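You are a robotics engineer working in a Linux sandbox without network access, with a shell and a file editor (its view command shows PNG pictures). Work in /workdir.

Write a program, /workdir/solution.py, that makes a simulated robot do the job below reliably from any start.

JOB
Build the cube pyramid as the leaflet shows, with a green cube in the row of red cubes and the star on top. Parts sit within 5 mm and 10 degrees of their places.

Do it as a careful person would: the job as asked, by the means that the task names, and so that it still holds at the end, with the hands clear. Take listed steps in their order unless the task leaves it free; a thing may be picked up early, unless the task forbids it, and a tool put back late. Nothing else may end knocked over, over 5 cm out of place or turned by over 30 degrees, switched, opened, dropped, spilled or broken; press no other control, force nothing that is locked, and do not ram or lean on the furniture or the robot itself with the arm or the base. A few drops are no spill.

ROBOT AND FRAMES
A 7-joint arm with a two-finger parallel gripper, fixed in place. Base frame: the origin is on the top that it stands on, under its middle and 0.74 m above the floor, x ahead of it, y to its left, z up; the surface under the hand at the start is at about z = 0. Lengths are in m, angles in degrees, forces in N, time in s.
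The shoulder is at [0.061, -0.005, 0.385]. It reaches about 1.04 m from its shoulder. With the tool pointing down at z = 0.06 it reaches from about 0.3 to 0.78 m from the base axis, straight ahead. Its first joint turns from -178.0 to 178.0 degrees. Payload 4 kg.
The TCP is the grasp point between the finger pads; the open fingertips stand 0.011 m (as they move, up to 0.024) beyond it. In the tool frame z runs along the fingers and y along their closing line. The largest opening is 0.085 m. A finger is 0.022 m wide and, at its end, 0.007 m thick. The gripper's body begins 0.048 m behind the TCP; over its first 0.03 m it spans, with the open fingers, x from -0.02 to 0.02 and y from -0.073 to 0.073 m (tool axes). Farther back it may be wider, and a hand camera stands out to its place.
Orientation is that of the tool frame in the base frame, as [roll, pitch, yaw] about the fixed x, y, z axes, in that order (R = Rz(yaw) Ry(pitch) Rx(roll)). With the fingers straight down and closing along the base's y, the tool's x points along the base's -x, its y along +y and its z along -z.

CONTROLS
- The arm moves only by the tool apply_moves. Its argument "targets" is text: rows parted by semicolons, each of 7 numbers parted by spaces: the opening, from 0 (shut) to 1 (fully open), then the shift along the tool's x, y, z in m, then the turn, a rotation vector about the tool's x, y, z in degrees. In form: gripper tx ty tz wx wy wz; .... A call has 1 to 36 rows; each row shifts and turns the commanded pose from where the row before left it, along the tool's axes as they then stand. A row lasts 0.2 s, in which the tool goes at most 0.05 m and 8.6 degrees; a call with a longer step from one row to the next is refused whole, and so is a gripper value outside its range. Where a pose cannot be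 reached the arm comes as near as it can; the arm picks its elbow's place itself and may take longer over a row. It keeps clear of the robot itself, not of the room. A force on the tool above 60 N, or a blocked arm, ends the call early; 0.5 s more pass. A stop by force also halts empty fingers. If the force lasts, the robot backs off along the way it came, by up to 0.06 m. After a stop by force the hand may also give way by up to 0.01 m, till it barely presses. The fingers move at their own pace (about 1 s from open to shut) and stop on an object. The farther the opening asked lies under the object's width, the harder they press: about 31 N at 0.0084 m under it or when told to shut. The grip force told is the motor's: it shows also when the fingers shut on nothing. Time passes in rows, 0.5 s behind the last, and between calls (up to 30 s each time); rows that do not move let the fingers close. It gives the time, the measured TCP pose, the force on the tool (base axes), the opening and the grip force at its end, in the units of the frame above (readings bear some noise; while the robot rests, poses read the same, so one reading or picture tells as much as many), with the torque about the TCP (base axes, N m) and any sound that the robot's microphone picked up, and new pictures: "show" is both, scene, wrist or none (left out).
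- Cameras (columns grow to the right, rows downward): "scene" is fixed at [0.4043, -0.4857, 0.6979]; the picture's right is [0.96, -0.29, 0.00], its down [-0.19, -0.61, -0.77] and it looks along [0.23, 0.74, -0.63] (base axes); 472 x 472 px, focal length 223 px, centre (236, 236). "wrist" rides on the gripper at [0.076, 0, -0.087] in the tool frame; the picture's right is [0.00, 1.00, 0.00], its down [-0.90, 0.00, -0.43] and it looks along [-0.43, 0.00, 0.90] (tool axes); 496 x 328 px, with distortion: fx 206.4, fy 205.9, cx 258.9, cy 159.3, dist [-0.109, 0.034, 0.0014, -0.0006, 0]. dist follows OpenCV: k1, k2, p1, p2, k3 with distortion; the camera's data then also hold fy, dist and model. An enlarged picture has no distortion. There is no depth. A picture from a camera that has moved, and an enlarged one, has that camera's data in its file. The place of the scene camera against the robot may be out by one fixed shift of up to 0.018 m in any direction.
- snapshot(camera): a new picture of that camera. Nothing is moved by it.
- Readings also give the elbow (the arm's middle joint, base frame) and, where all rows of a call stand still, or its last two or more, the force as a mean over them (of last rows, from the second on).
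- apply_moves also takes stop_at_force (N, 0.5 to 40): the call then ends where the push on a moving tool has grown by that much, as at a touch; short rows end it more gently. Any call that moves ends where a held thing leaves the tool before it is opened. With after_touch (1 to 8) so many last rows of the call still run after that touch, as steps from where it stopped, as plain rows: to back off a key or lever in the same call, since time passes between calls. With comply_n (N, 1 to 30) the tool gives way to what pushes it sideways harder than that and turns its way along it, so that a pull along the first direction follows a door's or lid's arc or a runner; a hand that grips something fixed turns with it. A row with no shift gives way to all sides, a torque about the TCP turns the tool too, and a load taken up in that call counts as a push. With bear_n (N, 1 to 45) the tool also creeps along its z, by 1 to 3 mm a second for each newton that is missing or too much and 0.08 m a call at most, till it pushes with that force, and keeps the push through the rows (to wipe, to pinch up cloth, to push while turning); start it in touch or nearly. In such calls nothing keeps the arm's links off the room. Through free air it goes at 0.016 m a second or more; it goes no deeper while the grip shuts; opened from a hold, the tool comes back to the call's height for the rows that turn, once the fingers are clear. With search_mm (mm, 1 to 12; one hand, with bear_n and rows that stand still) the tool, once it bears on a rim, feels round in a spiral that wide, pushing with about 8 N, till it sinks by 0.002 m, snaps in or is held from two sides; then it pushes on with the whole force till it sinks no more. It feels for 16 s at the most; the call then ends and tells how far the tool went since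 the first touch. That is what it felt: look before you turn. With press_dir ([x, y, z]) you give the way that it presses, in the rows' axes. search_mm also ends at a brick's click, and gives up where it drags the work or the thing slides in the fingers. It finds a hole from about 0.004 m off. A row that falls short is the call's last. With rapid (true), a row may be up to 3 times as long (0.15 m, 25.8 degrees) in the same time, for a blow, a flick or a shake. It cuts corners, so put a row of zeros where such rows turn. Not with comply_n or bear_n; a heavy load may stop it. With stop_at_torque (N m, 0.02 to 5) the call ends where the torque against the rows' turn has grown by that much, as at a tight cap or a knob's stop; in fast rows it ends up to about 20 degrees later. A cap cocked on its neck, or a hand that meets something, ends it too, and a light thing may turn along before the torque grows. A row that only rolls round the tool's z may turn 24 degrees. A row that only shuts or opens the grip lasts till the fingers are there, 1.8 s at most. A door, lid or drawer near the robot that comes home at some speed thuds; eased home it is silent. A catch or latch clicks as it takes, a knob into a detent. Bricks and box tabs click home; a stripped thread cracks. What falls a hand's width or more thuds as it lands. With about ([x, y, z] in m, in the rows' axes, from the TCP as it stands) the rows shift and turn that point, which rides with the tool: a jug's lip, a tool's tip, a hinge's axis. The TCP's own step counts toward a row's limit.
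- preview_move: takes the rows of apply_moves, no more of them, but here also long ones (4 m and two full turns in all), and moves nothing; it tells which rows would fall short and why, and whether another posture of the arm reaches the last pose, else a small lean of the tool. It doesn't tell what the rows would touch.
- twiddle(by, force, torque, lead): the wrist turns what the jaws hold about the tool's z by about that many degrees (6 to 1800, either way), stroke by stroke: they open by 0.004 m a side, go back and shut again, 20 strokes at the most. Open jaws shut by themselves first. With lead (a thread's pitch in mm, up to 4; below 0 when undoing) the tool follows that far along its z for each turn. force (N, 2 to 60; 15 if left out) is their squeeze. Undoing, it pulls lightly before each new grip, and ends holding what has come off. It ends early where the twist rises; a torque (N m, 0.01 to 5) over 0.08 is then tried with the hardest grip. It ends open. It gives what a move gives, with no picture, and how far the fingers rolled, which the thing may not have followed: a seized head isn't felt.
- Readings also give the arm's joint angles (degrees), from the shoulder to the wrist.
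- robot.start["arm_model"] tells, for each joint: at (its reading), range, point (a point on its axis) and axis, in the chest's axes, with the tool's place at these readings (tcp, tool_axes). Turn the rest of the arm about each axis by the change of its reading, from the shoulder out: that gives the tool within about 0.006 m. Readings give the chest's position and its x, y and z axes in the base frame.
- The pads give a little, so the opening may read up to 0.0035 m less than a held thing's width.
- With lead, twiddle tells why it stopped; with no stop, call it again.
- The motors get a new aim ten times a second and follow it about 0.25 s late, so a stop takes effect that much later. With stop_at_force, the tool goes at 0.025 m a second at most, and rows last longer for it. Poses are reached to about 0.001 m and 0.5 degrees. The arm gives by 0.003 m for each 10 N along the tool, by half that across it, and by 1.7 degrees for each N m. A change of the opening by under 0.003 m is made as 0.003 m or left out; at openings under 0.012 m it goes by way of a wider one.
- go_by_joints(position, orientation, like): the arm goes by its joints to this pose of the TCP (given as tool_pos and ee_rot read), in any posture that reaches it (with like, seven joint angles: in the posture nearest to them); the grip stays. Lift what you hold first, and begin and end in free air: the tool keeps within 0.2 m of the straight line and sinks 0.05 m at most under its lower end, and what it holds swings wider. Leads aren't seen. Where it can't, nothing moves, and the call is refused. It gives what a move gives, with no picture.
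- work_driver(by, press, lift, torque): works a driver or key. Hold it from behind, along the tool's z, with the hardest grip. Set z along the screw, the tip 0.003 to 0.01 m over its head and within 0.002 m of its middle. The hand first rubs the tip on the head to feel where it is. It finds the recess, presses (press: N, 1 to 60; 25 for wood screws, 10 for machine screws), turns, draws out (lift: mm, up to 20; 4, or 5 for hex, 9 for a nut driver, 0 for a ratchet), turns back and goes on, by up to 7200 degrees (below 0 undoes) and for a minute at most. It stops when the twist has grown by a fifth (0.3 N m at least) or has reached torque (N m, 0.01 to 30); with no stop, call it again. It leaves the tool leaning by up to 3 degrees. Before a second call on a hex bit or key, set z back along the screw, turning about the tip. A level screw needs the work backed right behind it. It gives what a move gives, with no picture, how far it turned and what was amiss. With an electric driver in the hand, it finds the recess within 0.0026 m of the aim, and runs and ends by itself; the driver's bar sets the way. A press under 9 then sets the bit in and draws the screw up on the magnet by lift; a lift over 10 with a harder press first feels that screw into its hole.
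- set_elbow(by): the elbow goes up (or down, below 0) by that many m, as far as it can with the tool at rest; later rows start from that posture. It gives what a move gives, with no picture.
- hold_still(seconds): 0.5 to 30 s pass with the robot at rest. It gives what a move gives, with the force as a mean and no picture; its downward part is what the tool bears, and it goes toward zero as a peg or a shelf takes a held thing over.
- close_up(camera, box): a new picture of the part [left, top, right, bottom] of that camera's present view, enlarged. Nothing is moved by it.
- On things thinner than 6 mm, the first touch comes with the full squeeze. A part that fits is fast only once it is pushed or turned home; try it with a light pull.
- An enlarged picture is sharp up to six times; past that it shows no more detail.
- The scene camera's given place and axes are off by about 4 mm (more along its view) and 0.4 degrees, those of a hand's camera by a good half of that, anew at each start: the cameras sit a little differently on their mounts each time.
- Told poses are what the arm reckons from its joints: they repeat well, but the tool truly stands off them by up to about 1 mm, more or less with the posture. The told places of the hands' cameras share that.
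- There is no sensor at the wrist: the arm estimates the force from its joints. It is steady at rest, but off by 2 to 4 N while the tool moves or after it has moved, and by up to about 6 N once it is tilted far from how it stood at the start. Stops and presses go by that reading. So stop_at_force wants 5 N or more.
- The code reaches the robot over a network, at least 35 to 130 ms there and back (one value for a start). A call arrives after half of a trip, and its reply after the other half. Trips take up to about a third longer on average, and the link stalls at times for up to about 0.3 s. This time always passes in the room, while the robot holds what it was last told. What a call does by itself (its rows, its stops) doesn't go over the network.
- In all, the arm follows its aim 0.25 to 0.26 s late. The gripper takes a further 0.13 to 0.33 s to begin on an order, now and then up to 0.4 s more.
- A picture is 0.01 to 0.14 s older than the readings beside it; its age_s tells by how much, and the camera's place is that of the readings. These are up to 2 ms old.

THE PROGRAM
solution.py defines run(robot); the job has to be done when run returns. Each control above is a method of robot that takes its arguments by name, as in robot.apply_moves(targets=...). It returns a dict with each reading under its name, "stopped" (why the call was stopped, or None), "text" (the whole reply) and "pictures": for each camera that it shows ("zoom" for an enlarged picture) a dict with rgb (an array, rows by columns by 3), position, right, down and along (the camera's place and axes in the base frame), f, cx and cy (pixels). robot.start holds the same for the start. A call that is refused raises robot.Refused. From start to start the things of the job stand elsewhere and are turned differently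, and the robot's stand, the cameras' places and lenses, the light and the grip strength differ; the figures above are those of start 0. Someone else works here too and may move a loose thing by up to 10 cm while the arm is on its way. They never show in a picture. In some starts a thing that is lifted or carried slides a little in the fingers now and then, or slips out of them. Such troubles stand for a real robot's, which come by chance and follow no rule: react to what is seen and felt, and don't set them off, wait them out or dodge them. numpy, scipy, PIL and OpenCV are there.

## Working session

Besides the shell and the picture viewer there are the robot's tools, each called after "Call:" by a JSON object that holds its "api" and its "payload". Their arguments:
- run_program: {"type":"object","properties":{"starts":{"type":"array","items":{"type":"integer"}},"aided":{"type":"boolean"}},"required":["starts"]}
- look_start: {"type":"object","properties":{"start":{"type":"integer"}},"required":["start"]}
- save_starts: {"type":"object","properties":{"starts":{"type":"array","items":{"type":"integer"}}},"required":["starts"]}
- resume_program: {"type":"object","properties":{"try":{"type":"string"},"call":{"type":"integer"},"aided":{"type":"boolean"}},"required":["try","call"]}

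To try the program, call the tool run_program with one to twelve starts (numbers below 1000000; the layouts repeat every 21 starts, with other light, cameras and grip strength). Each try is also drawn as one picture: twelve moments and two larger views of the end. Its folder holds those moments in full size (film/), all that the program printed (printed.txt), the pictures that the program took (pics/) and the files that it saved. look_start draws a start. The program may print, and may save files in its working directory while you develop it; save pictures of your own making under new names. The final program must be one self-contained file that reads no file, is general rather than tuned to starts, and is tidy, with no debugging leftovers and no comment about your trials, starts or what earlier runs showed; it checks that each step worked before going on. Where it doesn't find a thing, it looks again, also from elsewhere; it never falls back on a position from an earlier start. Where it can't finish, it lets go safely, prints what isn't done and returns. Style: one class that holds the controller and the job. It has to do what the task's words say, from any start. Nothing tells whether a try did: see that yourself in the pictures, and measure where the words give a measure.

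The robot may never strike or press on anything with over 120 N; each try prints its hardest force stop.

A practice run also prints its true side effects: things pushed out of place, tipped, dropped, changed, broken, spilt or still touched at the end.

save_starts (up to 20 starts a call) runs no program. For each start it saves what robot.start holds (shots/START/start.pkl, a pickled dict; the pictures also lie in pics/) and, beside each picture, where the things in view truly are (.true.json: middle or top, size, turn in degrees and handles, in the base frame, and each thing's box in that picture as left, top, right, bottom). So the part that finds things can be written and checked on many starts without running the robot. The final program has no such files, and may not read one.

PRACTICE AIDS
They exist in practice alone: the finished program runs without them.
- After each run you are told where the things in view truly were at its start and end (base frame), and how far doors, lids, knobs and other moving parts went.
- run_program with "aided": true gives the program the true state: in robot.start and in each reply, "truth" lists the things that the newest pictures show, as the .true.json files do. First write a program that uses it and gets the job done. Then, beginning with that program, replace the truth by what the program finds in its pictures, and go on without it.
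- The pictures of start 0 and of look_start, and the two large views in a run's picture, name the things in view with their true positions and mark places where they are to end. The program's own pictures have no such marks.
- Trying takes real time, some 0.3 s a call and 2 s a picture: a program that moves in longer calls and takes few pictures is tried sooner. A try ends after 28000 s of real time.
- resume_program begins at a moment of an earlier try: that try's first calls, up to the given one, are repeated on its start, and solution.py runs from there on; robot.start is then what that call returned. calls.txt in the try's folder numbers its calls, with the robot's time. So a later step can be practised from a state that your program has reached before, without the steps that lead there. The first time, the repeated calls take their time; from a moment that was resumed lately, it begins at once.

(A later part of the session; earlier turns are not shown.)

```bash
cd /workdir && cat dev/p1_head.py
```

```text
"""Build the leaflet's cube pyramid on its stand and put the star on top.

Every part is found by its colour, fitted as a 3D model to the edges in the wrist camera's
pictures, gripped where the hand has room, measured again in the fingers and set down against
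the stand as the same picture shows it. Poses are 4x4 matrices; lengths are in metres.
"""
import contextlib
import functools
import itertools
from types import SimpleNamespace as Record

import cv2
import numpy as np
from scipy.linalg import block_diag
from scipy.ndimage import map_coordinates
from scipy.spatial import ConvexHull
from scipy.spatial.transform import Rotation

RED, GREEN, BLUE, YELLOW, WOOD = 1, 2, 3, 4, 5
COLOUR_NAMES = {RED: "red", GREEN: "green", BLUE: "blue", YELLOW: "yellow"}

# The leaflet's rows, from the bottom up and from left to right as seen from the front.
ROWS = [
    [RED, RED, GREEN, RED, RED],
    [GREEN, YELLOW, GREEN, GREEN],
    [GREEN, GREEN, BLUE],
    [RED, GREEN],
    [GREEN],
]

# Coloured spots of the leaflet's print: colour, way right of its middle, way up from its foot.
LEAFLET_PRINT = [
    (RED, 0.078, 0.201), (RED, 0.021, 0.207), (RED, -0.03, 0.227), (RED, -0.074, 0.232),
    (RED, -0.064, 0.139), (RED, 0.026, 0.044), (RED, 0.175, 0.044), (GREEN, 0.052, 0.044),
    (GREEN, -0.097, 0.048), (GREEN, 0.049, 0.226), (GREEN, 0.05, 0.14), (GREEN, -0.041, 0.138),
    (GREEN, 0.158, 0.044), (GREEN, 0.163, 0.233), (BLUE, 0.142, 0.045), (BLUE, -0.14, 0.169),
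    (YELLOW, 0.101, 0.044), (YELLOW, 0.15, 0.136),
]
LEAFLET_LEAN = np.radians(30)

CUBE = 0.036
CUBE_ROUND = 0.0015
PITCH = 0.0375
TRAY_OUTER = (0.0978, 0.0239)
TRAY_INNER = (0.0929, 0.0189)
TRAY_FLOOR = 0.036
TRAY_RIM = 0.0425
STAR_BASE = 0.0436
STAR_BASE_HEIGHT = 0.012
STAR_SOCKET = 0.008
STAR_HEIGHT = 0.063
STAR_RADIUS = 0.028
STAR_THICKNESS = 0.0124

SHOULDER = np.array([0.06, 0.0, 0.385])
UPPER_ARM, FOREARM, HAND_LENGTH = 0.4208, 0.314, 0.3095
MOST_ROLL = np.radians(140)
PLAIN_POSTURE = np.radians([14, 0, 94, 0, 72, 0])
FULL_OPENING = 0.0853
RELEASE = 0.014
LIFT = 0.078
SHOVE = 0.05
NEAR, FAR = 0.28, 0.45
TOUCH_FORCE = 10
MOST_STEPS = 110
MOST_SETBACKS = 12
HELD_BOX = [125, 85, 395, 265]
AHEAD_BOX = [94, 0, 424, 220]
PART_BOX = [193, 100, 325, 188]

# Ways to grip: the TCP's shift from the part's middle along the tool's axes, and the spare opening.
FULL_GRIPS = [Record(shift=(0, 0, -0.015), spare=0.02, cost=0.0), Record(shift=(0, 0, -0.015), spare=0.01, cost=0.2)]
EDGE_GRIPS = [Record(shift=(x, 0, -0.024), spare=0.01, cost=1.2) for x in (-0.006, 0.006)]

# Where a close fit is tried, jam after jam: ahead of the hand and to its left, in mm. The rounded
# edge of the star's base makes it look a little farther from the camera than it is.
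GAP_NUDGES = [(0, 0), (1, 0), (-1, 0), (2, 0), (-2, 0)]
TRAY_NUDGES = [(0, 0), (0, 0.7), (0, -0.7), (0, 1.4), (0, -1.4), (1.5, 0), (-1.5, 0)]
SOCKET_NUDGES = [(-0.6, 0), (0.1, 0), (-1.3, 0), (-0.6, 0.6), (-0.6, -0.6), (0.8, 0), (-2, 0),
                 (0.1, 0.6), (-1.3, -0.6), (0.1, -0.6), (-1.3, 0.6), (-0.6, 1.2), (-0.6, -1.2),
                 (1.5, 0), (0.8, 0.6), (0.8, -0.6)]

# How far a pose may be off, along and about its own axes.
FLAT = np.array([0.004, 0.004, 0, 0, 0, 0.1])
FREE = np.array([0.004, 0.004, 0.004, 0.15, 0.15, 0.15])
MOUNT_ERROR = np.array([0.0025, 0.0025, 0.0035, 0.004, 0.004, 0.004])
READING_ERROR = np.array([0.0001, 0.0001, 0.0006, 0.001, 0.001, 0.0006])
POSTURE_ERROR = np.array([0.0003, 0.0003, 0, 0, 0, 0.001])

X, Y, UP = np.eye(3)


# Geometry

def make_pose(position=(0, 0, 0), rotation=None):
    pose = np.eye(4)
    pose[:3, 3] = position
    if rotation is not None:
        pose[:3, :3] = rotation
    return pose


def turn(axis, angle):
    return cv2.Rodrigues(np.eye(3)["xyz".index(axis)] * float(angle))[0]


def flat_pose(x, y, z, yaw):
    return make_pose((x, y, z), turn("z", yaw))


def twist_pose(twist):
    return make_pose(twist[:3], cv2.Rodrigues(twist[3:])[0])


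def tool_pose(position, heading, lean=0.0):
    """The tool with its camera side toward the heading and its fingers leaning that way."""
    return make_pose(position, turn("z", heading) @ np.diag([1.0, -1, -1]) @ turn("y", lean))


def tool_state(pose):
    """A tool pose as x, y, z, heading and lean."""
    return np.array([*pose[:3, 3], np.arctan2(pose[0, 1], -pose[1, 1]),
                     np.arctan2(pose[2, 0], -pose[2, 2])])


def shifted(pose, shift):
    return make_pose(pose[:3, 3] + shift, pose[:3, :3])


def blend(start, end, share):
    """The pose that share of the way from one pose to another."""
    rotation = Rotation.from_matrix(start[:3, :3].T @ end[:3, :3]).as_rotvec()
    return make_pose(start[:3, 3] + share * (end[:3, 3] - start[:3, 3]),
                     (Rotation.from_matrix(start[:3, :3]) * Rotation.from_rotvec(share * rotation)).as_matrix())


def carry(pose, points):
    return points @ pose[:3, :3].T + pose[:3, 3]


def yaw_of(pose):
    return np.arctan2(pose[1, 0], pose[0, 0])


def bearing_of(point):
    return np.arctan2(point[1] - SHOULDER[1], point[0] - SHOULDER[0])


def wrap(angle, period=2 * np.pi):
    return (angle + period / 2) % period - period / 2


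def angle_between(a, b):
    return Rotation.from_matrix(a[:3, :3].T @ b[:3, :3]).magnitude()


def distance(a, b):
    return np.linalg.norm(a[:3, 3] - b[:3, 3])


def convex(points):
    """A convex solid: its corners and the outward planes of its faces."""
    points = np.asarray(points, float)
    return Record(corners=points, planes=np.unique(ConvexHull(points).equations.round(6), axis=0))


def block(xs, ys, zs):
    return convex(list(itertools.product(xs, ys, zs)))


def moved(solids, pose):
    result = []
    for solid in solids:
        normals = solid.planes[:, :3] @ pose[:3, :3].T
        planes = np.c_[normals, solid.planes[:, 3] - normals @ pose[:3, 3]]
        result.append(Record(corners=carry(pose, solid.corners), planes=planes))
    return result


def packed(solids):
    """The solids as two arrays, each solid filled up to twelve corners and eight planes."""
    corners = np.array([np.resize(solid.corners, (12, 3)) for solid in solids])
    return Record(corners=np.dstack([corners, np.ones(corners.shape[:2])]),
                  planes=np.array([np.resize(solid.planes, (8, 4)) for solid in solids]))


def separation(pack, pose, other):
    """A lower bound of the gap between the pack at the pose and the other; below 0 if they meet."""
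    def beyond(planes, corners):
        heights = corners.swapaxes(0, 1).reshape(-1, 4) @ planes.swapaxes(0, 1).reshape(-1, 4).T
        return heights.reshape(12, len(corners), 8, len(planes)).min(0).max(1)

    return np.maximum(beyond(other.planes, pack.corners @ pose.T),
                      beyond(pack.planes @ np.linalg.inv(pose), other.corners).T).min()


def hidden(points, eye, solids, margin=0.0):
    """Which points have one of the solids, grown by the margin, between them and the eye."""
    result = np.zeros(len(points), bool)
    for solid in solids:
        height = points @ solid.planes[:, :3].T + solid.planes[:, 3] - margin
        rise = (eye - points) @ solid.planes[:, :3].T
        crossing = -height / np.where(np.abs(rise) < 1e-12, 1e-12, rise)
        enter = np.where(rise < -1e-12, crossing, 0).max(1)
        leave = np.where(rise >= -1e-12, crossing, 1).min(1)
        result |= np.maximum(enter, 0) < np.minimum(leave, 1)
    return result


def ring_edges(corners):
    return list(zip(corners, np.roll(corners, -1, axis=0)))


def rectangle(half_x, half_y, z):
    return np.array([(-half_x, -half_y, z), (half_x, -half_y, z),
                     (half_x, half_y, z), (-half_x, half_y, z)])


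def prism_edges(bottom, top):
    return ring_edges(bottom) + ring_edges(top) + list(zip(bottom, top))


def make_shape(solids, edges, **details):
    """A model made of convex solids, with points strewn along its edges and through its core."""
    points, tangents = [], []
    for start, end in edges:
        length = np.linalg.norm(end - start)
        for share in np.linspace(0.14, 0.86, max(2, round(length / 0.004))):
            points.append(start + share * (end - start))
            tangents.append((end - start) / length)
    core = [0.375 * (a + b) + 0.25 * solid.corners.mean(0) for solid in solids
            for a, b in itertools.combinations_with_replacement(solid.corners, 2)]
    return Record(solids=solids, corners=np.vstack([solid.corners for solid in solids]),
                  points=np.array(points), tangents=np.array(tangents), core=np.array(core), **details)


def cube_shape():
    half = CUBE / 2
    edges = prism_edges(rectangle(half, half, -half), rectangle(half, half, half))
    return make_shape([block(*[(-half, half)] * 3)], edges, height=CUBE, symmetry=4,
                      rests=[make_pose(half * UP)], plinth=[],
                      holds=[Record(centre=np.zeros(3), axis=Y, width=CUBE, flat=True)])


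def star_shape():
    """The topper about its middle, with the star's faces across y."""
    half, foot = STAR_BASE / 2, -STAR_HEIGHT / 2
    bottom, top = rectangle(half, half, foot), rectangle(half, half, foot + STAR_BASE_HEIGHT)
    hub = np.array([0, 0, STAR_HEIGHT / 2 - STAR_RADIUS])
    angles = np.arange(10) * np.pi / 5
    radii = STAR_RADIUS * np.tile([1.0, 0.45], 5)
    outline = hub + np.c_[np.sin(angles), np.zeros(10), np.cos(angles)] * radii[:, None]
    across = np.array([0, STAR_THICKNESS / 2, 0])
    solids = [convex([*bottom, *top])]
    for tip in range(0, 10, 2):
        kite = np.array([hub, outline[tip - 1], outline[tip], outline[tip + 1]])
        solids.append(convex([*(kite - across), *(kite + across)]))
    edges = prism_edges(bottom, top) + prism_edges(outline - across, outline + across)
    corners = np.vstack([solid.corners for solid in solids])
    rests = [make_pose(-foot * UP)]
    for lying in (turn("x", np.radians(106.6)), turn("y", np.radians(83))):
        rests.append(make_pose(-(corners @ lying[2]).min() * UP, lying))
    holds = [Record(centre=hub, axis=Y, width=STAR_THICKNESS, flat=True),
             Record(centre=outline[2] * UP, axis=X, width=2 * outline[2, 0], flat=False)]
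    return make_shape(solids, edges, height=STAR_HEIGHT, symmetry=2, rests=rests, plinth=solids[:1], holds=holds)


def stand_shape():
    """The stand on the table: x runs along the row, and the front faces -y."""
    (long, wide), (inner_long, inner_wide) = TRAY_OUTER, TRAY_INNER
    solids = [block((-long, long), (-wide, wide), (0.031, TRAY_RIM)),
              block((-0.072, 0.072), (-0.04, 0.04), (0.0, 0.007)),
              block((-0.032, 0.032), (-0.018, 0.018), (0.007, 0.031))]
    edges = (ring_edges(rectangle(long, wide, TRAY_RIM))
             + ring_edges(rectangle(inner_long, inner_wide, TRAY_RIM)))
    return make_shape(solids, edges)


def finger_reach(opening):
    """How far the fingertips stand beyond the TCP; they swing on links as the hand opens."""
    link = 0.0572
    return 0.0243 - link + np.sqrt(link ** 2 - (opening / 2 - 0.005) ** 2)


def finger_solids(opening):
    """The fingers, their links and the palm, in the tool frame."""
    gap, tip = opening / 2, finger_reach(opening)
    pad = [(gap, tip), (gap + 0.0075, tip), (gap + 0.0145, tip - 0.006),
           (gap + 0.0145, tip - 0.04), (gap, tip - 0.04)]
    links = [(gap, tip - 0.038), (gap + 0.0145, tip - 0.038), (gap + 0.031, tip - 0.044),
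             (0.063 + 0.26 * gap, -0.082), (0.066, -0.095), (0.006, -0.08)]
    solids = [block((-0.02, 0.02), (-0.03, 0.03), (-0.105, -0.048))]
    for side in (-1, 1):
        for outline, half in ((pad, 0.011), (links, 0.02)):
            solids.append(convex([(x, side * y, z) for x in (-half, half) for y, z in outline]))
    return solids


def hand_solids(opening):
    """The fingers with the gripper's body, the wrist and the cameras, in the tool frame."""
    return finger_solids(opening) + [
        block((-0.042, 0.042), (-0.042, 0.042), (-0.26, -0.095)),
        block((-0.05, 0.05), (-0.06, 0.06), (-0.36, -0.26)),
        block((0.03, 0.1), (-0.015, 0.015), (-0.127, -0.08)),
        block((-0.056, -0.03), (-0.021, 0.021), (-0.123, -0.082)),
        block((0.03, 0.081), (-0.048, 0.048), (-0.17, -0.136))]


@functools.cache
def hand_pack(opening):
    return packed(hand_solids(opening))


CUBE_SHAPE, STAR_SHAPE, STAND_SHAPE = cube_shape(), star_shape(), stand_shape()
ARM_LINKS = [packed([block((0.15, UPPER_ARM + 0.04), (-0.05, 0.05), (-0.045, 0.045))]),
             packed([block((-FOREARM, 0.0), (-0.05, 0.05), (-0.045, 0.045))])]
ROBOT_BODY = [block((-0.11, 0.11), (-0.11, 0.11), (0.0, 0.07)),
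              block((-0.115, 0.125), (-0.145, 0.225), (0.065, 0.105)),
              block((0.0, 0.12), (-0.06, 0.06), (0.1, 0.4)),
              block((-0.09, -0.02), (0.13, 0.2), (0.1, 0.8)),
              block((-0.08, 0.04), (0.07, 0.26), (0.78, 0.9))]
ROBOT_PACK = packed(ROBOT_BODY)
TABLE = block((-2, 2), (-2, 2), (-0.1, 0.0))
LEAFLET_CARD = convex([(x, y, z) for x in (-0.215, 0.215)
                       for y, z in ((-0.005, 0.0), (0.148, 0.265), (0.2, 0.0))])
LEAFLET_ROOM = [convex([(x, y, z) for x in (-0.222, 0.222)
                        for y, z in ((-0.018, 0.0), (0.142, 0.277), (0.21, 0.277), (0.21, 0.0))]),
                block((-2, 2), (0.2, 1), (0, 2))]


# Pictures

def white_balanced(rgb):
    """The picture scaled so that the commonest bright tint, the table's, is white."""
    image = rgb.astype(np.float32)
    pixels = image[::4, ::4].reshape(-1, 3) + 1
    pixels = pixels[pixels.mean(1) >= np.percentile(pixels.mean(1), 45)]
    tints = pixels / pixels.mean(1, keepdims=True)
    near = np.linalg.norm(tints - 1, axis=1) < 0.26
    if near.sum() < 50:
        return image / 200
    for radius in (0.1, 0.05, 0.03):
        offsets = np.linalg.norm(tints - np.median(tints[near], axis=0), axis=1)
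        near = offsets <= max(radius, np.percentile(offsets, 1))
    return image / np.median(pixels[near], axis=0)


def colour_labels(image):
    hue, saturation, value = cv2.split(cv2.cvtColor(image, cv2.COLOR_RGB2HSV))
    labels = np.zeros(hue.shape, np.uint8)
    labels[(saturation > 0.22) & ((hue > 320) | (hue < 8))] = RED
    labels[(saturation > 0.22) & (hue > 125) & (hue < 180)] = GREEN
    labels[(saturation > 0.36) & (hue > 200) & (hue < 245)] = BLUE
    labels[(saturation > 0.22) & (hue > 18) & (hue < 42)] = WOOD
    labels[(saturation > np.where(hue > 42, 0.33, 0.55)) & (hue > 39) & (hue < 65)] = YELLOW
    labels[value < 0.16] = 0
    return labels


def camera_pose(picture):
    axes = np.array([picture["right"], picture["down"], picture["along"]]).T
    return make_pose(picture["position"], Rotation.from_matrix(axes).as_matrix())


def make_view(picture):
    """A picture without distortion, with its colour labels and its camera's pose."""
    image = white_balanced(picture["rgb"])
    centre = np.array([picture["cx"], picture["cy"]]) - 0.5
    valid = np.ones(image.shape[:2], np.uint8)
    if picture.get("dist") is not None:
        lens = np.array([[picture["f"], 0, centre[0]], [0, picture["fy"], centre[1]], [0, 0, 1]])
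        border = np.array([image.shape[1], image.shape[0]]) // 20
        centre = centre + border
        ideal = np.array([[picture["f"], 0, centre[0]], [0, picture["f"], centre[1]], [0, 0, 1]])
        size = (int(image.shape[1] + 2 * border[0]), int(image.shape[0] + 2 * border[1]))
        maps = cv2.initUndistortRectifyMap(lens, np.array(picture["dist"], float), None, ideal,
                                           size, cv2.CV_32FC1)
        image = cv2.remap(image, *maps, cv2.INTER_LINEAR, borderMode=cv2.BORDER_REPLICATE)
        valid = cv2.remap(valid, *maps, cv2.INTER_NEAREST)
    image = cv2.GaussianBlur(image, (0, 0), 0.7)
    return Record(image=image, labels=colour_labels(image) * valid, valid=valid > 0,
                  pose=camera_pose(picture), f=picture["f"], centre=centre, hand=[])


def project(view, points):
    local = (points - view.pose[:3, 3]) @ view.pose[:3, :3]
    return local[..., :2] / np.maximum(local[..., 2:], 1e-3) * view.f + view.centre


def pixel_rays(view, pixels):
    flat = (np.atleast_2d(pixels) - view.centre) / view.f
    return np.c_[flat, np.ones(len(flat))] @ view.pose[:3, :3].T


def on_level(view, pixels, z):
    """Where the pixels' rays meet the level z."""
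    rays, eye = pixel_rays(view, pixels), view.pose[:3, 3]
    return eye + rays * ((z - eye[2]) / np.minimum(rays[:, 2], -1e-6))[:, None]


def values_at(array, pixels):
    """The array's values at the pixels, and zero outside it."""
    cols, rows = np.moveaxis(np.round(np.clip(pixels, -1, 1e4)).astype(int), -1, 0)
    inside = (cols >= 0) & (rows >= 0) & (cols < array.shape[1]) & (rows < array.shape[0])
    return np.where(inside, array[rows * inside, cols * inside], array.dtype.type(0))


def silhouette(view, corner_sets):
    mask = np.zeros(view.labels.shape, np.uint8)
    for corners in corner_sets:
        pixels = np.clip(project(view, corners), -2e4, 2e4)
        hull = cv2.convexHull(np.round(pixels * 8).astype(np.int32))
        cv2.fillConvexPoly(mask, hull, 1, shift=3)
    return mask > 0


def outline_of(view, shape, pose):
    return silhouette(view, [carry(pose, solid.corners) for solid in shape.solids])


def blobs(mask, least):
    """The mask's connected patches of at least that many pixels, the largest first."""
    _, index, stats, _ = cv2.connectedComponentsWithStats(mask.astype(np.uint8), None, 4)
    areas = stats[:, cv2.CC_STAT_AREA]
    return [index == i for i in np.argsort(-areas) if i > 0 and areas[i] >= least]


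def middle_of(mask):
    moments = cv2.moments(mask.astype(np.uint8), True)
    return np.array([moments["m10"], moments["m01"]]) / max(moments["m00"], 1)


def match_outline(view, shape, blob, known, rests, yaws):
    """The pose, among turns of the resting poses, whose outline covers the blob best."""
    best = (0.0, None)
    middle = middle_of(blob)
    for rest, yaw in itertools.product(rests, yaws):
        level = max(rest[2, 3], CUBE / 2)
        aim = on_level(view, middle, level)[0]
        pose = flat_pose(aim[0], aim[1], 0, yaw) @ rest
        outline = outline_of(view, shape, pose) & known
        if outline.any():
            pose = shifted(pose, aim - on_level(view, middle_of(outline), level)[0])
            outline = outline_of(view, shape, pose) & known
            share = np.count_nonzero(outline & blob) / np.count_nonzero(outline | blob)
            if share > best[0]:
                best = (share, pose)
    return best
```

```bash
cd /workdir && cat dev/p2_vision.py dev/p3_arm.py
```

```text
def edge_points(shape, eye):
    """The shape's edge points as seen from an eye in its frame, and how much each tells.

    A cube's edges are rounded: its outline lies where the line of sight grazes the round, and
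    where an edge between two faces shows depends on the light.
    """
    if shape is not CUBE_SHAPE:
        return shape.points, np.ones(len(shape.points))
    outward = np.sign(shape.points) * (np.abs(shape.tangents) < 0.5) / np.sqrt(2)
    grazing = np.cross(shape.tangents, shape.points - eye)
    grazing /= np.linalg.norm(grazing, axis=1, keepdims=True)
    agree = (grazing * outward).sum(1, keepdims=True)
    on_outline = agree ** 2 > 0.45
    normals = np.where(on_outline, grazing * np.sign(agree), outward)
    return shape.points + CUBE_ROUND * (normals - np.sqrt(2) * outward), np.where(on_outline[:, 0], 1, 0.1)


def visible_edges(view, shape, pose, blockers):
    """The edge points that the view shows apart from their neighbours, with tangents and weights."""
    eye = view.pose[:3, 3]
    own, weights = edge_points(shape, carry(np.linalg.inv(pose), eye))
    points = carry(pose, own)
    pixels = project(view, points)
    seen = np.ones(len(points), bool)
    for step in ((4, 4), (-4, 4), (4, -4), (-4, -4)):
        seen &= values_at(view.valid, pixels + step)
    index = np.flatnonzero(seen)
    index = index[~hidden(points[index], eye, moved(shape.solids, pose), -0.0007)]
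    index = index[~hidden(points[index], eye, blockers + view.hand, 0.0015)]
    along = project(view, points[index] + shape.tangents[index] @ pose[:3, :3].T * 1e-3) - pixels[index]
    length = np.linalg.norm(along, axis=1, keepdims=True) + 1e-9
    along /= length
    apart = pixels[index][None] - pixels[index][:, None]
    lengthwise = np.abs((apart * along[:, None]).sum(2))
    crosswise = np.abs(apart[..., 0] * along[:, None, 1] - apart[..., 1] * along[:, None, 0])
    depth = np.linalg.norm(points[index] - eye, axis=1)
    crowded = ((crosswise < 3) & (lengthwise < 3 * length + 1) & (np.abs(along @ along.T) > 0.9)
               & (depth[:, None] - depth[None] > 0.008)).any(1)
    index = index[~crowded & (length[:, 0] > 0.3e-3 * view.f / depth)]
    return own[index], shape.tangents[index], weights[index]


def find_edges(view, points, tangents, reach):
    """The picture's edges within reach pixels across the model's: places, normals, strengths."""
    pixels = project(view, points)
    along = project(view, points + tangents * 1e-3) - pixels
    along /= np.linalg.norm(along, axis=1, keepdims=True) + 1e-9
    normals = np.c_[-along[:, 1], along[:, 0]]
    steps = np.arange(-np.ceil(2 * reach) - 2, np.ceil(2 * reach) + 3) / 2
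    grid = (pixels[:, None, None] + steps[:, None, None] * normals[:, None, None]
            + np.array([-1.5, 0, 1.5])[:, None] * along[:, None, None])
    profile = np.stack([map_coordinates(channel, [grid[..., 1], grid[..., 0]], order=1, mode="nearest")
                        for channel in np.moveaxis(view.image, 2, 0)], -1).mean(2)
    slope = np.linalg.norm(profile[:, 2:] - profile[:, :-2], axis=2)
    before, at, after = slope[:, :-2], slope[:, 1:-1], slope[:, 2:]
    peaks = np.where((at >= before) & (at >= after), at, 0)
    best = (peaks / (1 + (steps[2:-2] / reach) ** 2)).argmax(1)
    pick = (np.arange(len(points)), best)
    bend = np.minimum(before[pick] - 2 * at[pick] + after[pick], -1e-6)
    offsets = steps[2:-2][best] + np.clip(0.25 * (before[pick] - after[pick]) / bend, -0.5, 0.5)
    return pixels + offsets[:, None] * normals, normals, peaks[pick]


def fit_edges(view, shape, pose, spread, reach, blockers, axes=np.eye(3)):
    """Fit the shape to the view's edges, from a pose that is good to reach metres.

    The spread tells how far the pose may give along and about the axes, which are the shape's own
    unless given. The result holds the pose, the share of the visible edge that was found, and the
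    edge places themselves.
    """
    scale = view.f / distance(view.pose, pose)
    finest = max(1.5, 0.0006 * scale)
    spread, twist, start = block_diag(axes, axes) * spread, np.zeros(6), pose
    for window in np.geomspace(max(reach * scale, finest), finest, 4):
        points, tangents, weights = visible_edges(view, shape, pose, blockers)
        if len(points) < 8:
            return Record(pose=start, share=0.0, count=0)
        places, normals, strength = find_edges(view, carry(pose, points), tangents @ pose[:3, :3].T, window)
        trust = np.clip((strength - 0.015) / 0.04, 0, 1)
        for _ in range(4):
            world = carry(pose, points)
            local = (world - view.pose[:3, 3]) @ view.pose[:3, :3]
            miss = ((project(view, world) - places) * normals).sum(1)
            slope = np.c_[normals, -(normals * local[:, :2]).sum(1) / local[:, 2]] * view.f / local[:, 2:]
            slope = slope @ view.pose[:3, :3].T @ start[:3, :3]
            arms = (world - pose[:3, 3]) @ start[:3, :3]
            jacobian = np.c_[slope, np.cross(arms, slope)] @ spread
            weight = weights * trust / (1 + (miss / (0.35 * window)) ** 2)
            twist -= np.linalg.solve(jacobian.T @ (jacobian * weight[:, None]) + np.eye(6),
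                                     jacobian.T @ (weight * miss) + twist)
            pose = start @ twist_pose(spread @ twist)
    found = (np.abs(miss) < 0.6 * finest) & (trust > 0.3)
    return Record(pose=pose, share=np.average(found, weights=weights), count=int(found.sum()),
                  points=points[found], places=places[found], normals=normals[found], weights=weights[found])


def best_fit(view, shape, poses, spread, reach, blockers):
    """The best of the fits from several poses, or the first one that leaves no doubt."""
    fits = []
    for pose in poses:
        fits.append(fit_edges(view, shape, pose, spread, reach, blockers))
        if fits[-1].share > 0.85:
            break
    return max(fits, key=lambda fit: fit.share)


def open_area(view, blockers):
    """The pixels that neither the hand nor any of the blockers covers."""
    eye, along = view.pose[:3, 3], view.pose[:3, 2]
    ahead = [solid.corners for solid in blockers + view.hand if ((solid.corners - eye) @ along).max() > 0.02]
    covered = cv2.dilate(silhouette(view, ahead).astype(np.uint8), np.ones((5, 5), np.uint8))
    return view.valid & (covered == 0)


def colour_cover(view, shape, pose, colour, blockers):
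    """How much of the shape is in sight, and how much of that has the colour."""
    points = carry(pose, shape.core)
    pixels = project(view, points)
    seen = values_at(view.valid, pixels) & ~hidden(points, view.pose[:3, 3], blockers + view.hand, 0.002)
    return seen.mean(), np.count_nonzero(values_at(view.labels, pixels[seen]) == colour) / max(seen.sum(), 1)


def split_in_two(mask):
    """A mask's halves along its longest axis."""
    rows, cols = np.nonzero(mask)
    offsets = np.c_[cols, rows] - middle_of(mask)
    first = offsets @ np.linalg.eigh(offsets.T @ offsets)[1][:, 1] > 0
    half = np.zeros_like(mask)
    half[rows[first], cols[first]] = True
    return half, mask & ~half


def fit_leaflet(views, stand):
    """The foot of the leaflet that stands beside the stand, and the share of its print seen."""
    colours, xs, ups = np.array(LEAFLET_PRINT).T
    marks = np.c_[xs, ups * np.sin(LEAFLET_LEAN), ups * np.cos(LEAFLET_LEAN)]
    misses = [{colour: cv2.distanceTransform((view.labels != colour).astype(np.uint8), cv2.DIST_L2, 3)
               for colour in COLOUR_NAMES} for view in views]

    def scores(feet):
        cos, sin = np.cos(feet[:, 2:]), np.sin(feet[:, 2:])
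        points = np.stack([feet[:, :1] + cos * marks[:, 0] - sin * marks[:, 1],
                           feet[:, 1:2] + sin * marks[:, 0] + cos * marks[:, 1],
                           0 * cos + marks[:, 2]], -1)
        hits = []
        for view, miss in zip(views, misses):
            pixels = project(view, points)
            hits.append([values_at(view.valid, pixels[:, i])
                         / (1 + (values_at(miss[colour], pixels[:, i]) / 3) ** 2)
                         for i, colour in enumerate(colours)])
        return np.mean(hits, axis=(0, 1)), np.max(hits, axis=0).mean(0)

    feet = np.array([(*carry(stand, np.array([x, side * y, 0]))[:2], yaw_of(stand) + (side < 0) * np.pi + yaw)
                     for side in (1, -1) for x in np.arange(-0.2, 0.201, 0.01)
                     for y in np.arange(0.1, 0.401, 0.01) for yaw in np.arange(-0.3, 0.31, 0.06)])
    best = feet[scores(feet)[0].argmax()]
    feet = best + np.array(list(itertools.product(np.linspace(-1, 1, 11), repeat=3))) * (0.012, 0.012, 0.06)
    score, seen = scores(feet)
    x, y, yaw = feet[score >= 0.99 * score.max()].mean(0)
    return flat_pose(x, y, 0, yaw), seen[score.argmax()]


def spot_stand(view):
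    """How well the most stand-like wooden patch within reach matches, and the stand's pose."""
    known = open_area(view, []) & ~np.isin(view.labels, list(COLOUR_NAMES))
    matches = [(0.0, None)]
    for blob in blobs((view.labels == WOOD) & known, 60)[:8]:
        if 0.2 < np.linalg.norm((on_level(view, middle_of(blob), 0.03)[0] - SHOULDER)[:2]) < 0.8:
            matches.append(match_outline(view, STAND_SHAPE, blob, known, [np.eye(4)],
                                         np.radians(np.arange(0, 180, 3))))
    return max(matches, key=lambda match: match[0])


def fit_stand(view, stand):
    """Fit the tray's rim. Its edges lie close together, so the wood's ends decide between fits."""
    def merit(fit):
        ends = np.array([rectangle(TRAY_OUTER[0] + step, 0.01, TRAY_RIM) for step in (-0.0025, 0.0025)])
        inside, outside = values_at(view.labels, project(view, carry(fit.pose, ends))) == WOOD
        return fit.share + 0.2 * np.mean(inside & ~outside)

    for axis in (Y, X, Y, X):
        starts = [stand @ make_pose(0.003 * step * axis) for step in range(-8, 9)]
        fit = max((fit_edges(view, STAND_SHAPE, start, (0.003, 0.003, 0.002, 0.002, 0.002, 0.03), 0.003, [])
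                   for start in starts), key=merit)
        stand = flat_pose(*fit.pose[:2, 3], 0, yaw_of(fit.pose))
    return fit


def edge_misses(view, fit, pose):
    """How far a fit's points, put at the pose, lie from the edges found, in standard errors."""
    pixels = ((project(view, carry(pose, fit.points)) - fit.places) * fit.normals).sum(1)
    return pixels * np.sqrt(fit.weights) * distance(view.pose, pose) / view.f / 0.0006


def kalman_step(misses, covariance):
    """The likeliest values that bring misses(values) to zero, and their new covariance."""
    zero = np.zeros(len(covariance))
    slope = np.array([misses(zero + 1e-5 * step) - misses(zero) for step in np.eye(len(zero))]).T / 1e-5
    gain = np.linalg.solve(slope @ covariance @ slope.T + np.eye(len(slope)), slope @ covariance).T
    return -gain @ misses(zero), covariance - gain @ slope @ covariance


# Arm and plans

def pose_from(reply):
    return make_pose(reply["tool_pos"], Rotation.from_euler("xyz", reply["ee_rot"], True).as_matrix())


def tool_at(start, joints):
    """The tool's pose at the joint angles, by the arm's model in the start's readings."""
    model = start["arm_model"]
    pose = make_pose(start["chest position"], np.transpose(start["chest axes"]))
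    for point, axis, angle in zip(model["point"], np.array(model["axis"]), joints - np.radians(model["at"])):
        rotation = Rotation.from_rotvec(angle * axis).as_matrix()
        pose = pose @ make_pose(point - rotation @ point, rotation)
    return pose @ make_pose(model["tcp"], np.transpose(model["tool_axes"]))


def link_poses(tool):
    """The upper arm and the forearm, elbow up, for a tool pose; None if it is out of reach."""
    wrist = tool[:3, 3] - HAND_LENGTH * tool[:3, 2]
    span = np.linalg.norm(wrist - SHOULDER)
    if not 0.255 < span < 0.727:
        return None
    rise = np.arcsin((wrist - SHOULDER)[2] / span)
    upper = rise + np.arccos((UPPER_ARM ** 2 + span ** 2 - FOREARM ** 2) / (2 * UPPER_ARM * span))
    lower = rise - np.arccos((FOREARM ** 2 + span ** 2 - UPPER_ARM ** 2) / (2 * FOREARM * span))
    swing = turn("z", bearing_of(wrist))
    links = make_pose(SHOULDER, swing @ turn("y", -upper)), make_pose(wrist, swing @ turn("y", -lower))
    return links if links[1][:3, 0] @ tool[:3, 2] > np.cos(np.radians(110)) else None


def wrist_roll(tool):
    """How far the tool's heading is turned from the way that the arm points."""
    return wrap(tool_state(tool)[3] - bearing_of(tool[:3, 3] - HAND_LENGTH * tool[:3, 2]))


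def clearance(tool, hand, room):
    """How far hand and arm stay from the room, and the hand from the robot; -1 if out of reach."""
    links = link_poses(tool)
    if links is None:
        return -1.0
    return min(separation(hand, tool, ROBOT_PACK),
               *(separation(pack, pose, room) for pack, pose in zip([hand, *ARM_LINKS], [tool, *links])))


def backed_off(tool, rise=LIFT):
    """The tool drawn back and up by that height, halfway between its axis and the vertical."""
    way = UP - tool[:3, 2]
    return shifted(tool, way * rise / way[2])


def has_room(tool, opening, room):
    """Whether the open hand can go in to the tool pose and out again."""
    return all(clearance(backed_off(tool, rise), hand_pack(opening), room) > 0.002 + 0.05 * rise
               for rise in np.linspace(0, LIFT, 5))


def steps_between(start, end, stride, swing):
    """Poses from one tool pose to another, at most a stride and a swing apart."""
    count = int(max(distance(start, end) / stride, angle_between(start, end) / swing)) + 1
    return [blend(start, end, share) for share in np.arange(1, count + 1) / count]


def poses_along(states, stride, swing):
    """Tool poses along a line of tool states, with a pause at each corner."""
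    poses = []
    for start, end in itertools.pairwise(states):
        change = end - start
        count = np.ceil(max(np.linalg.norm(change[:3]) / stride, np.linalg.norm(change[3:]) / swing))
        for share in np.r_[0, np.arange(1, count + 1) / count] if count else []:
            state = start + share * change
            poses.append(tool_pose(state[:3], *state[3:]))
    return poses


def postures_along(postures, swing):
    """Joint angles along a line of postures, at most a swing apart."""
    return [joints for start, end in itertools.pairwise(postures)
            for joints in np.linspace(start, end, int(np.abs(end - start).max() / swing) + 2)[1:]]


def routes(start, end):
    """Lines of tool states from one state to another, the lower and straighter ones first."""
    for radius, share in [(None, 0.5), *itertools.product((0.45, 0.33, 0.6), (0.5, 0, 1))]:
        for height in (0.0, 0.16, 0.22, 0.3, 0.38):
            first, last = start.copy(), end.copy()
            first[2], last[2] = max(start[2], height), max(end[2], height)
            middle = []
            if radius:
                bearing = (bearing_of(start) + bearing_of(end)) / 2
                middle = [np.r_[(SHOULDER + radius * turn("z", bearing) @ X)[:2], max(first[2], last[2]),
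                                (start + share * (end - start))[3:]]]
            yield [start, first, *middle, last, end]


def row_text(poses, opening):
    """The rows that lead through the poses, in the form that apply_moves takes."""
    rows = []
    for start, end in itertools.pairwise(poses):
        step = np.linalg.inv(start) @ end
        numbers = [opening / FULL_OPENING, *step[:3, 3], *Rotation.from_matrix(step[:3, :3]).as_rotvec(True)]
        rows.append(" ".join(f"{number:.6f}" for number in numbers))
    return "; ".join(rows)


def righted(shape, pose):
    """The same pose, but for a cube with its axes renamed so that z points most nearly up."""
    if shape is not CUBE_SHAPE:
        return pose
    top = np.abs(pose[2, :3]).argmax()
    x, z = pose[:3, (top + 1) % 3], pose[:3, top] * np.sign(pose[2, top])
    return make_pose(pose[:3, 3], np.c_[x, np.cross(z, x), z])


def alike_poses(shape, pose):
    return [pose @ flat_pose(0, 0, 0, 2 * np.pi * i / shape.symmetry) for i in range(shape.symmetry)]


def resting_poses(shape):
    return [pose for rest in shape.rests for pose in alike_poses(shape, rest)]


def grasp_choices(part, plain):
    """The ways to grip a part, the upright, square, deep and roomy ones first; or only plain ones.

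    Flat faces square themselves between the closing fingers if the hand is not too skew to them.
    """
    leans = np.radians(range(-20, 21, 5) if plain else range(-55, 80, 5))
    choices = []
    for rank, hold in enumerate(part.shape.holds[:1] if plain else part.shape.holds):
        free = hold.flat and not plain
        skews, ways = np.radians(range(-18, 19, 6) if free else [0]), FULL_GRIPS + EDGE_GRIPS * free
        for pose in alike_poses(part.shape, part.pose):
            axis = pose[:3, :3] @ hold.axis
            heading = np.arctan2(axis[1], axis[0]) - np.pi / 2
            cost = rank + 0.05 * wrap(heading - bearing_of(pose[:3, 3])) ** 2
            if abs(axis[2]) < 0.5:
                choices += [(cost + abs(lean) + 4 * abs(skew) + way.cost, pose, hold, heading, lean, skew, way)
                            for lean, skew, way in itertools.product(leans, skews, ways)]
    for _, pose, hold, heading, lean, skew, way in sorted(choices, key=lambda choice: choice[0]):
        tool = tool_pose(carry(pose, hold.centre) + 0.006 * abs(np.sin(lean)) * UP, heading + skew, lean)
        tool = tool @ make_pose(way.shift)
        if abs(wrist_roll(tool)) < MOST_ROLL and link_poses(tool):
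            yield Record(tool=tool, part_pose=pose, hold=hold,
                         opening=min(hold.width + 0.03 * abs(skew) + way.spare, FULL_OPENING))


def grip_of(grasp):
    """The part's pose in the tool frame once the closing fingers have squared it."""
    grip = np.linalg.inv(grasp.tool) @ grasp.part_pose
    grip[:3, :3] = Rotation.align_vectors(-Y, grip[:3, :3] @ grasp.hold.axis)[0].as_matrix() @ grip[:3, :3]
    grip[1, 3] = 0
    return grip


def release_pose(shape, rest, grasp):
    """Where to let the gripped part go so that it comes to a resting pose, if the grip allows it.

    A hand that would have to lean far stands the part on an edge, from which it tips upright.
    """
    tool = rest @ np.linalg.inv(grasp.grip)
    lean = tool_state(tool)[4]
    tip = np.sign(lean) * np.clip(abs(lean) - np.radians(40), 0, np.radians(28)) * (rest[2, 2] > 0.9)
    pose = tool @ make_pose(rotation=turn("y", -tip)) @ grasp.grip
    pivot = shape.corners[carry(pose, shape.corners)[:, 2].argmin()]
    pose = shifted(pose, carry(rest, pivot) - carry(pose, pivot))
    tool = pose @ np.linalg.inv(grasp.grip)
    clear = separation(hand_pack(grasp.hold.width + RELEASE), tool, packed([TABLE])) > 0.003
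    return pose if clear and tool[2, 2] < -0.62 and abs(tool[2, 1]) < 0.15 else None


def free_ways(part, obstacles):
    """The level directions that lead a part away from the obstacles, the freest first."""
    body, steps = packed(part.shape.solids), np.linspace(0, SHOVE, 6)
    ways = [turn("z", angle) @ X for angle in np.radians(range(0, 360, 15))]
    gaps = np.array([[separation(body, shifted(part.pose, step * way), obstacles) for step in steps]
                     for way in ways])
    return [ways[i] for i in np.argsort(-gaps[:, -1])
            if (gaps[i] > min(gaps[i, 0], 0.01) - 0.002 + 0.15 * steps).all()]


def shove_choices(part, ways):
    """Lines of tool poses along which shut fingertips push a part one of the ways over the table."""
    for lean, way, aside, roll in itertools.product(np.radians([0, 20, -20, 40]), ways, (0, 0.012, -0.012),
                                                    np.radians(sorted(range(-120, 121, 30), key=abs))):
        behind = (part.shape.corners @ part.pose[:3, :3].T @ way).min() - 0.018
        tip = part.pose[:3, 3] + behind * way + aside * np.cross(UP, way)
        tool = tool_pose((*tip[:2], 0.006 + 0.011 * abs(np.sin(lean))), bearing_of(tip) + roll, lean)
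        yield [shifted(tool @ make_pose(-finger_reach(0.0) * UP), step * way)
               for step in np.linspace(0, SHOVE + 0.01, 5)]


def pyramid_slots():
    """The places of the parts in the stand's frame, in the leaflet's order.

    The lip is how deep a part has to go into a close fit: the tray, or the star's own socket.
    """
    slots, below = [], []
    for level, colours in enumerate(ROWS):
        height = TRAY_FLOOR + (level + 0.5) * CUBE
        below = [Record(name=f"{COLOUR_NAMES[colour]} cube {i + 1} of row {level + 1}", colour=colour,
                        shape=CUBE_SHAPE, rests_on=below[i:i + 2], part=None,
                        lip=0.0 if level else TRAY_RIM - TRAY_FLOOR,
                        pose=flat_pose((i - (len(colours) - 1) / 2) * PITCH, 0, height, 0))
                 for i, colour in enumerate(colours)]
        slots += below if level else [below[i] for i in (0, 1, 4, 3, 2)]
    seat = shifted(below[0].pose, (CUBE / 2 - STAR_SOCKET + STAR_HEIGHT / 2) * UP)
    return slots + [Record(name="star", colour=YELLOW, shape=STAR_SHAPE, rests_on=below, part=None,
                           lip=STAR_SOCKET, pose=seat)]


def suits(part, slot):
    return part.colour == slot.colour and part.shape is slot.shape


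def solids_of(parts):
    return [solid for part in parts for solid in moved(part.shape.solids, part.pose)]


def neighbours(parts, others):
    return [part for part in parts if any(0 < distance(part.pose, other.pose) < 0.1 for other in others)]


def without(parts, *left_out):
    return [part for part in parts if all(part is not other for other in left_out)]
```

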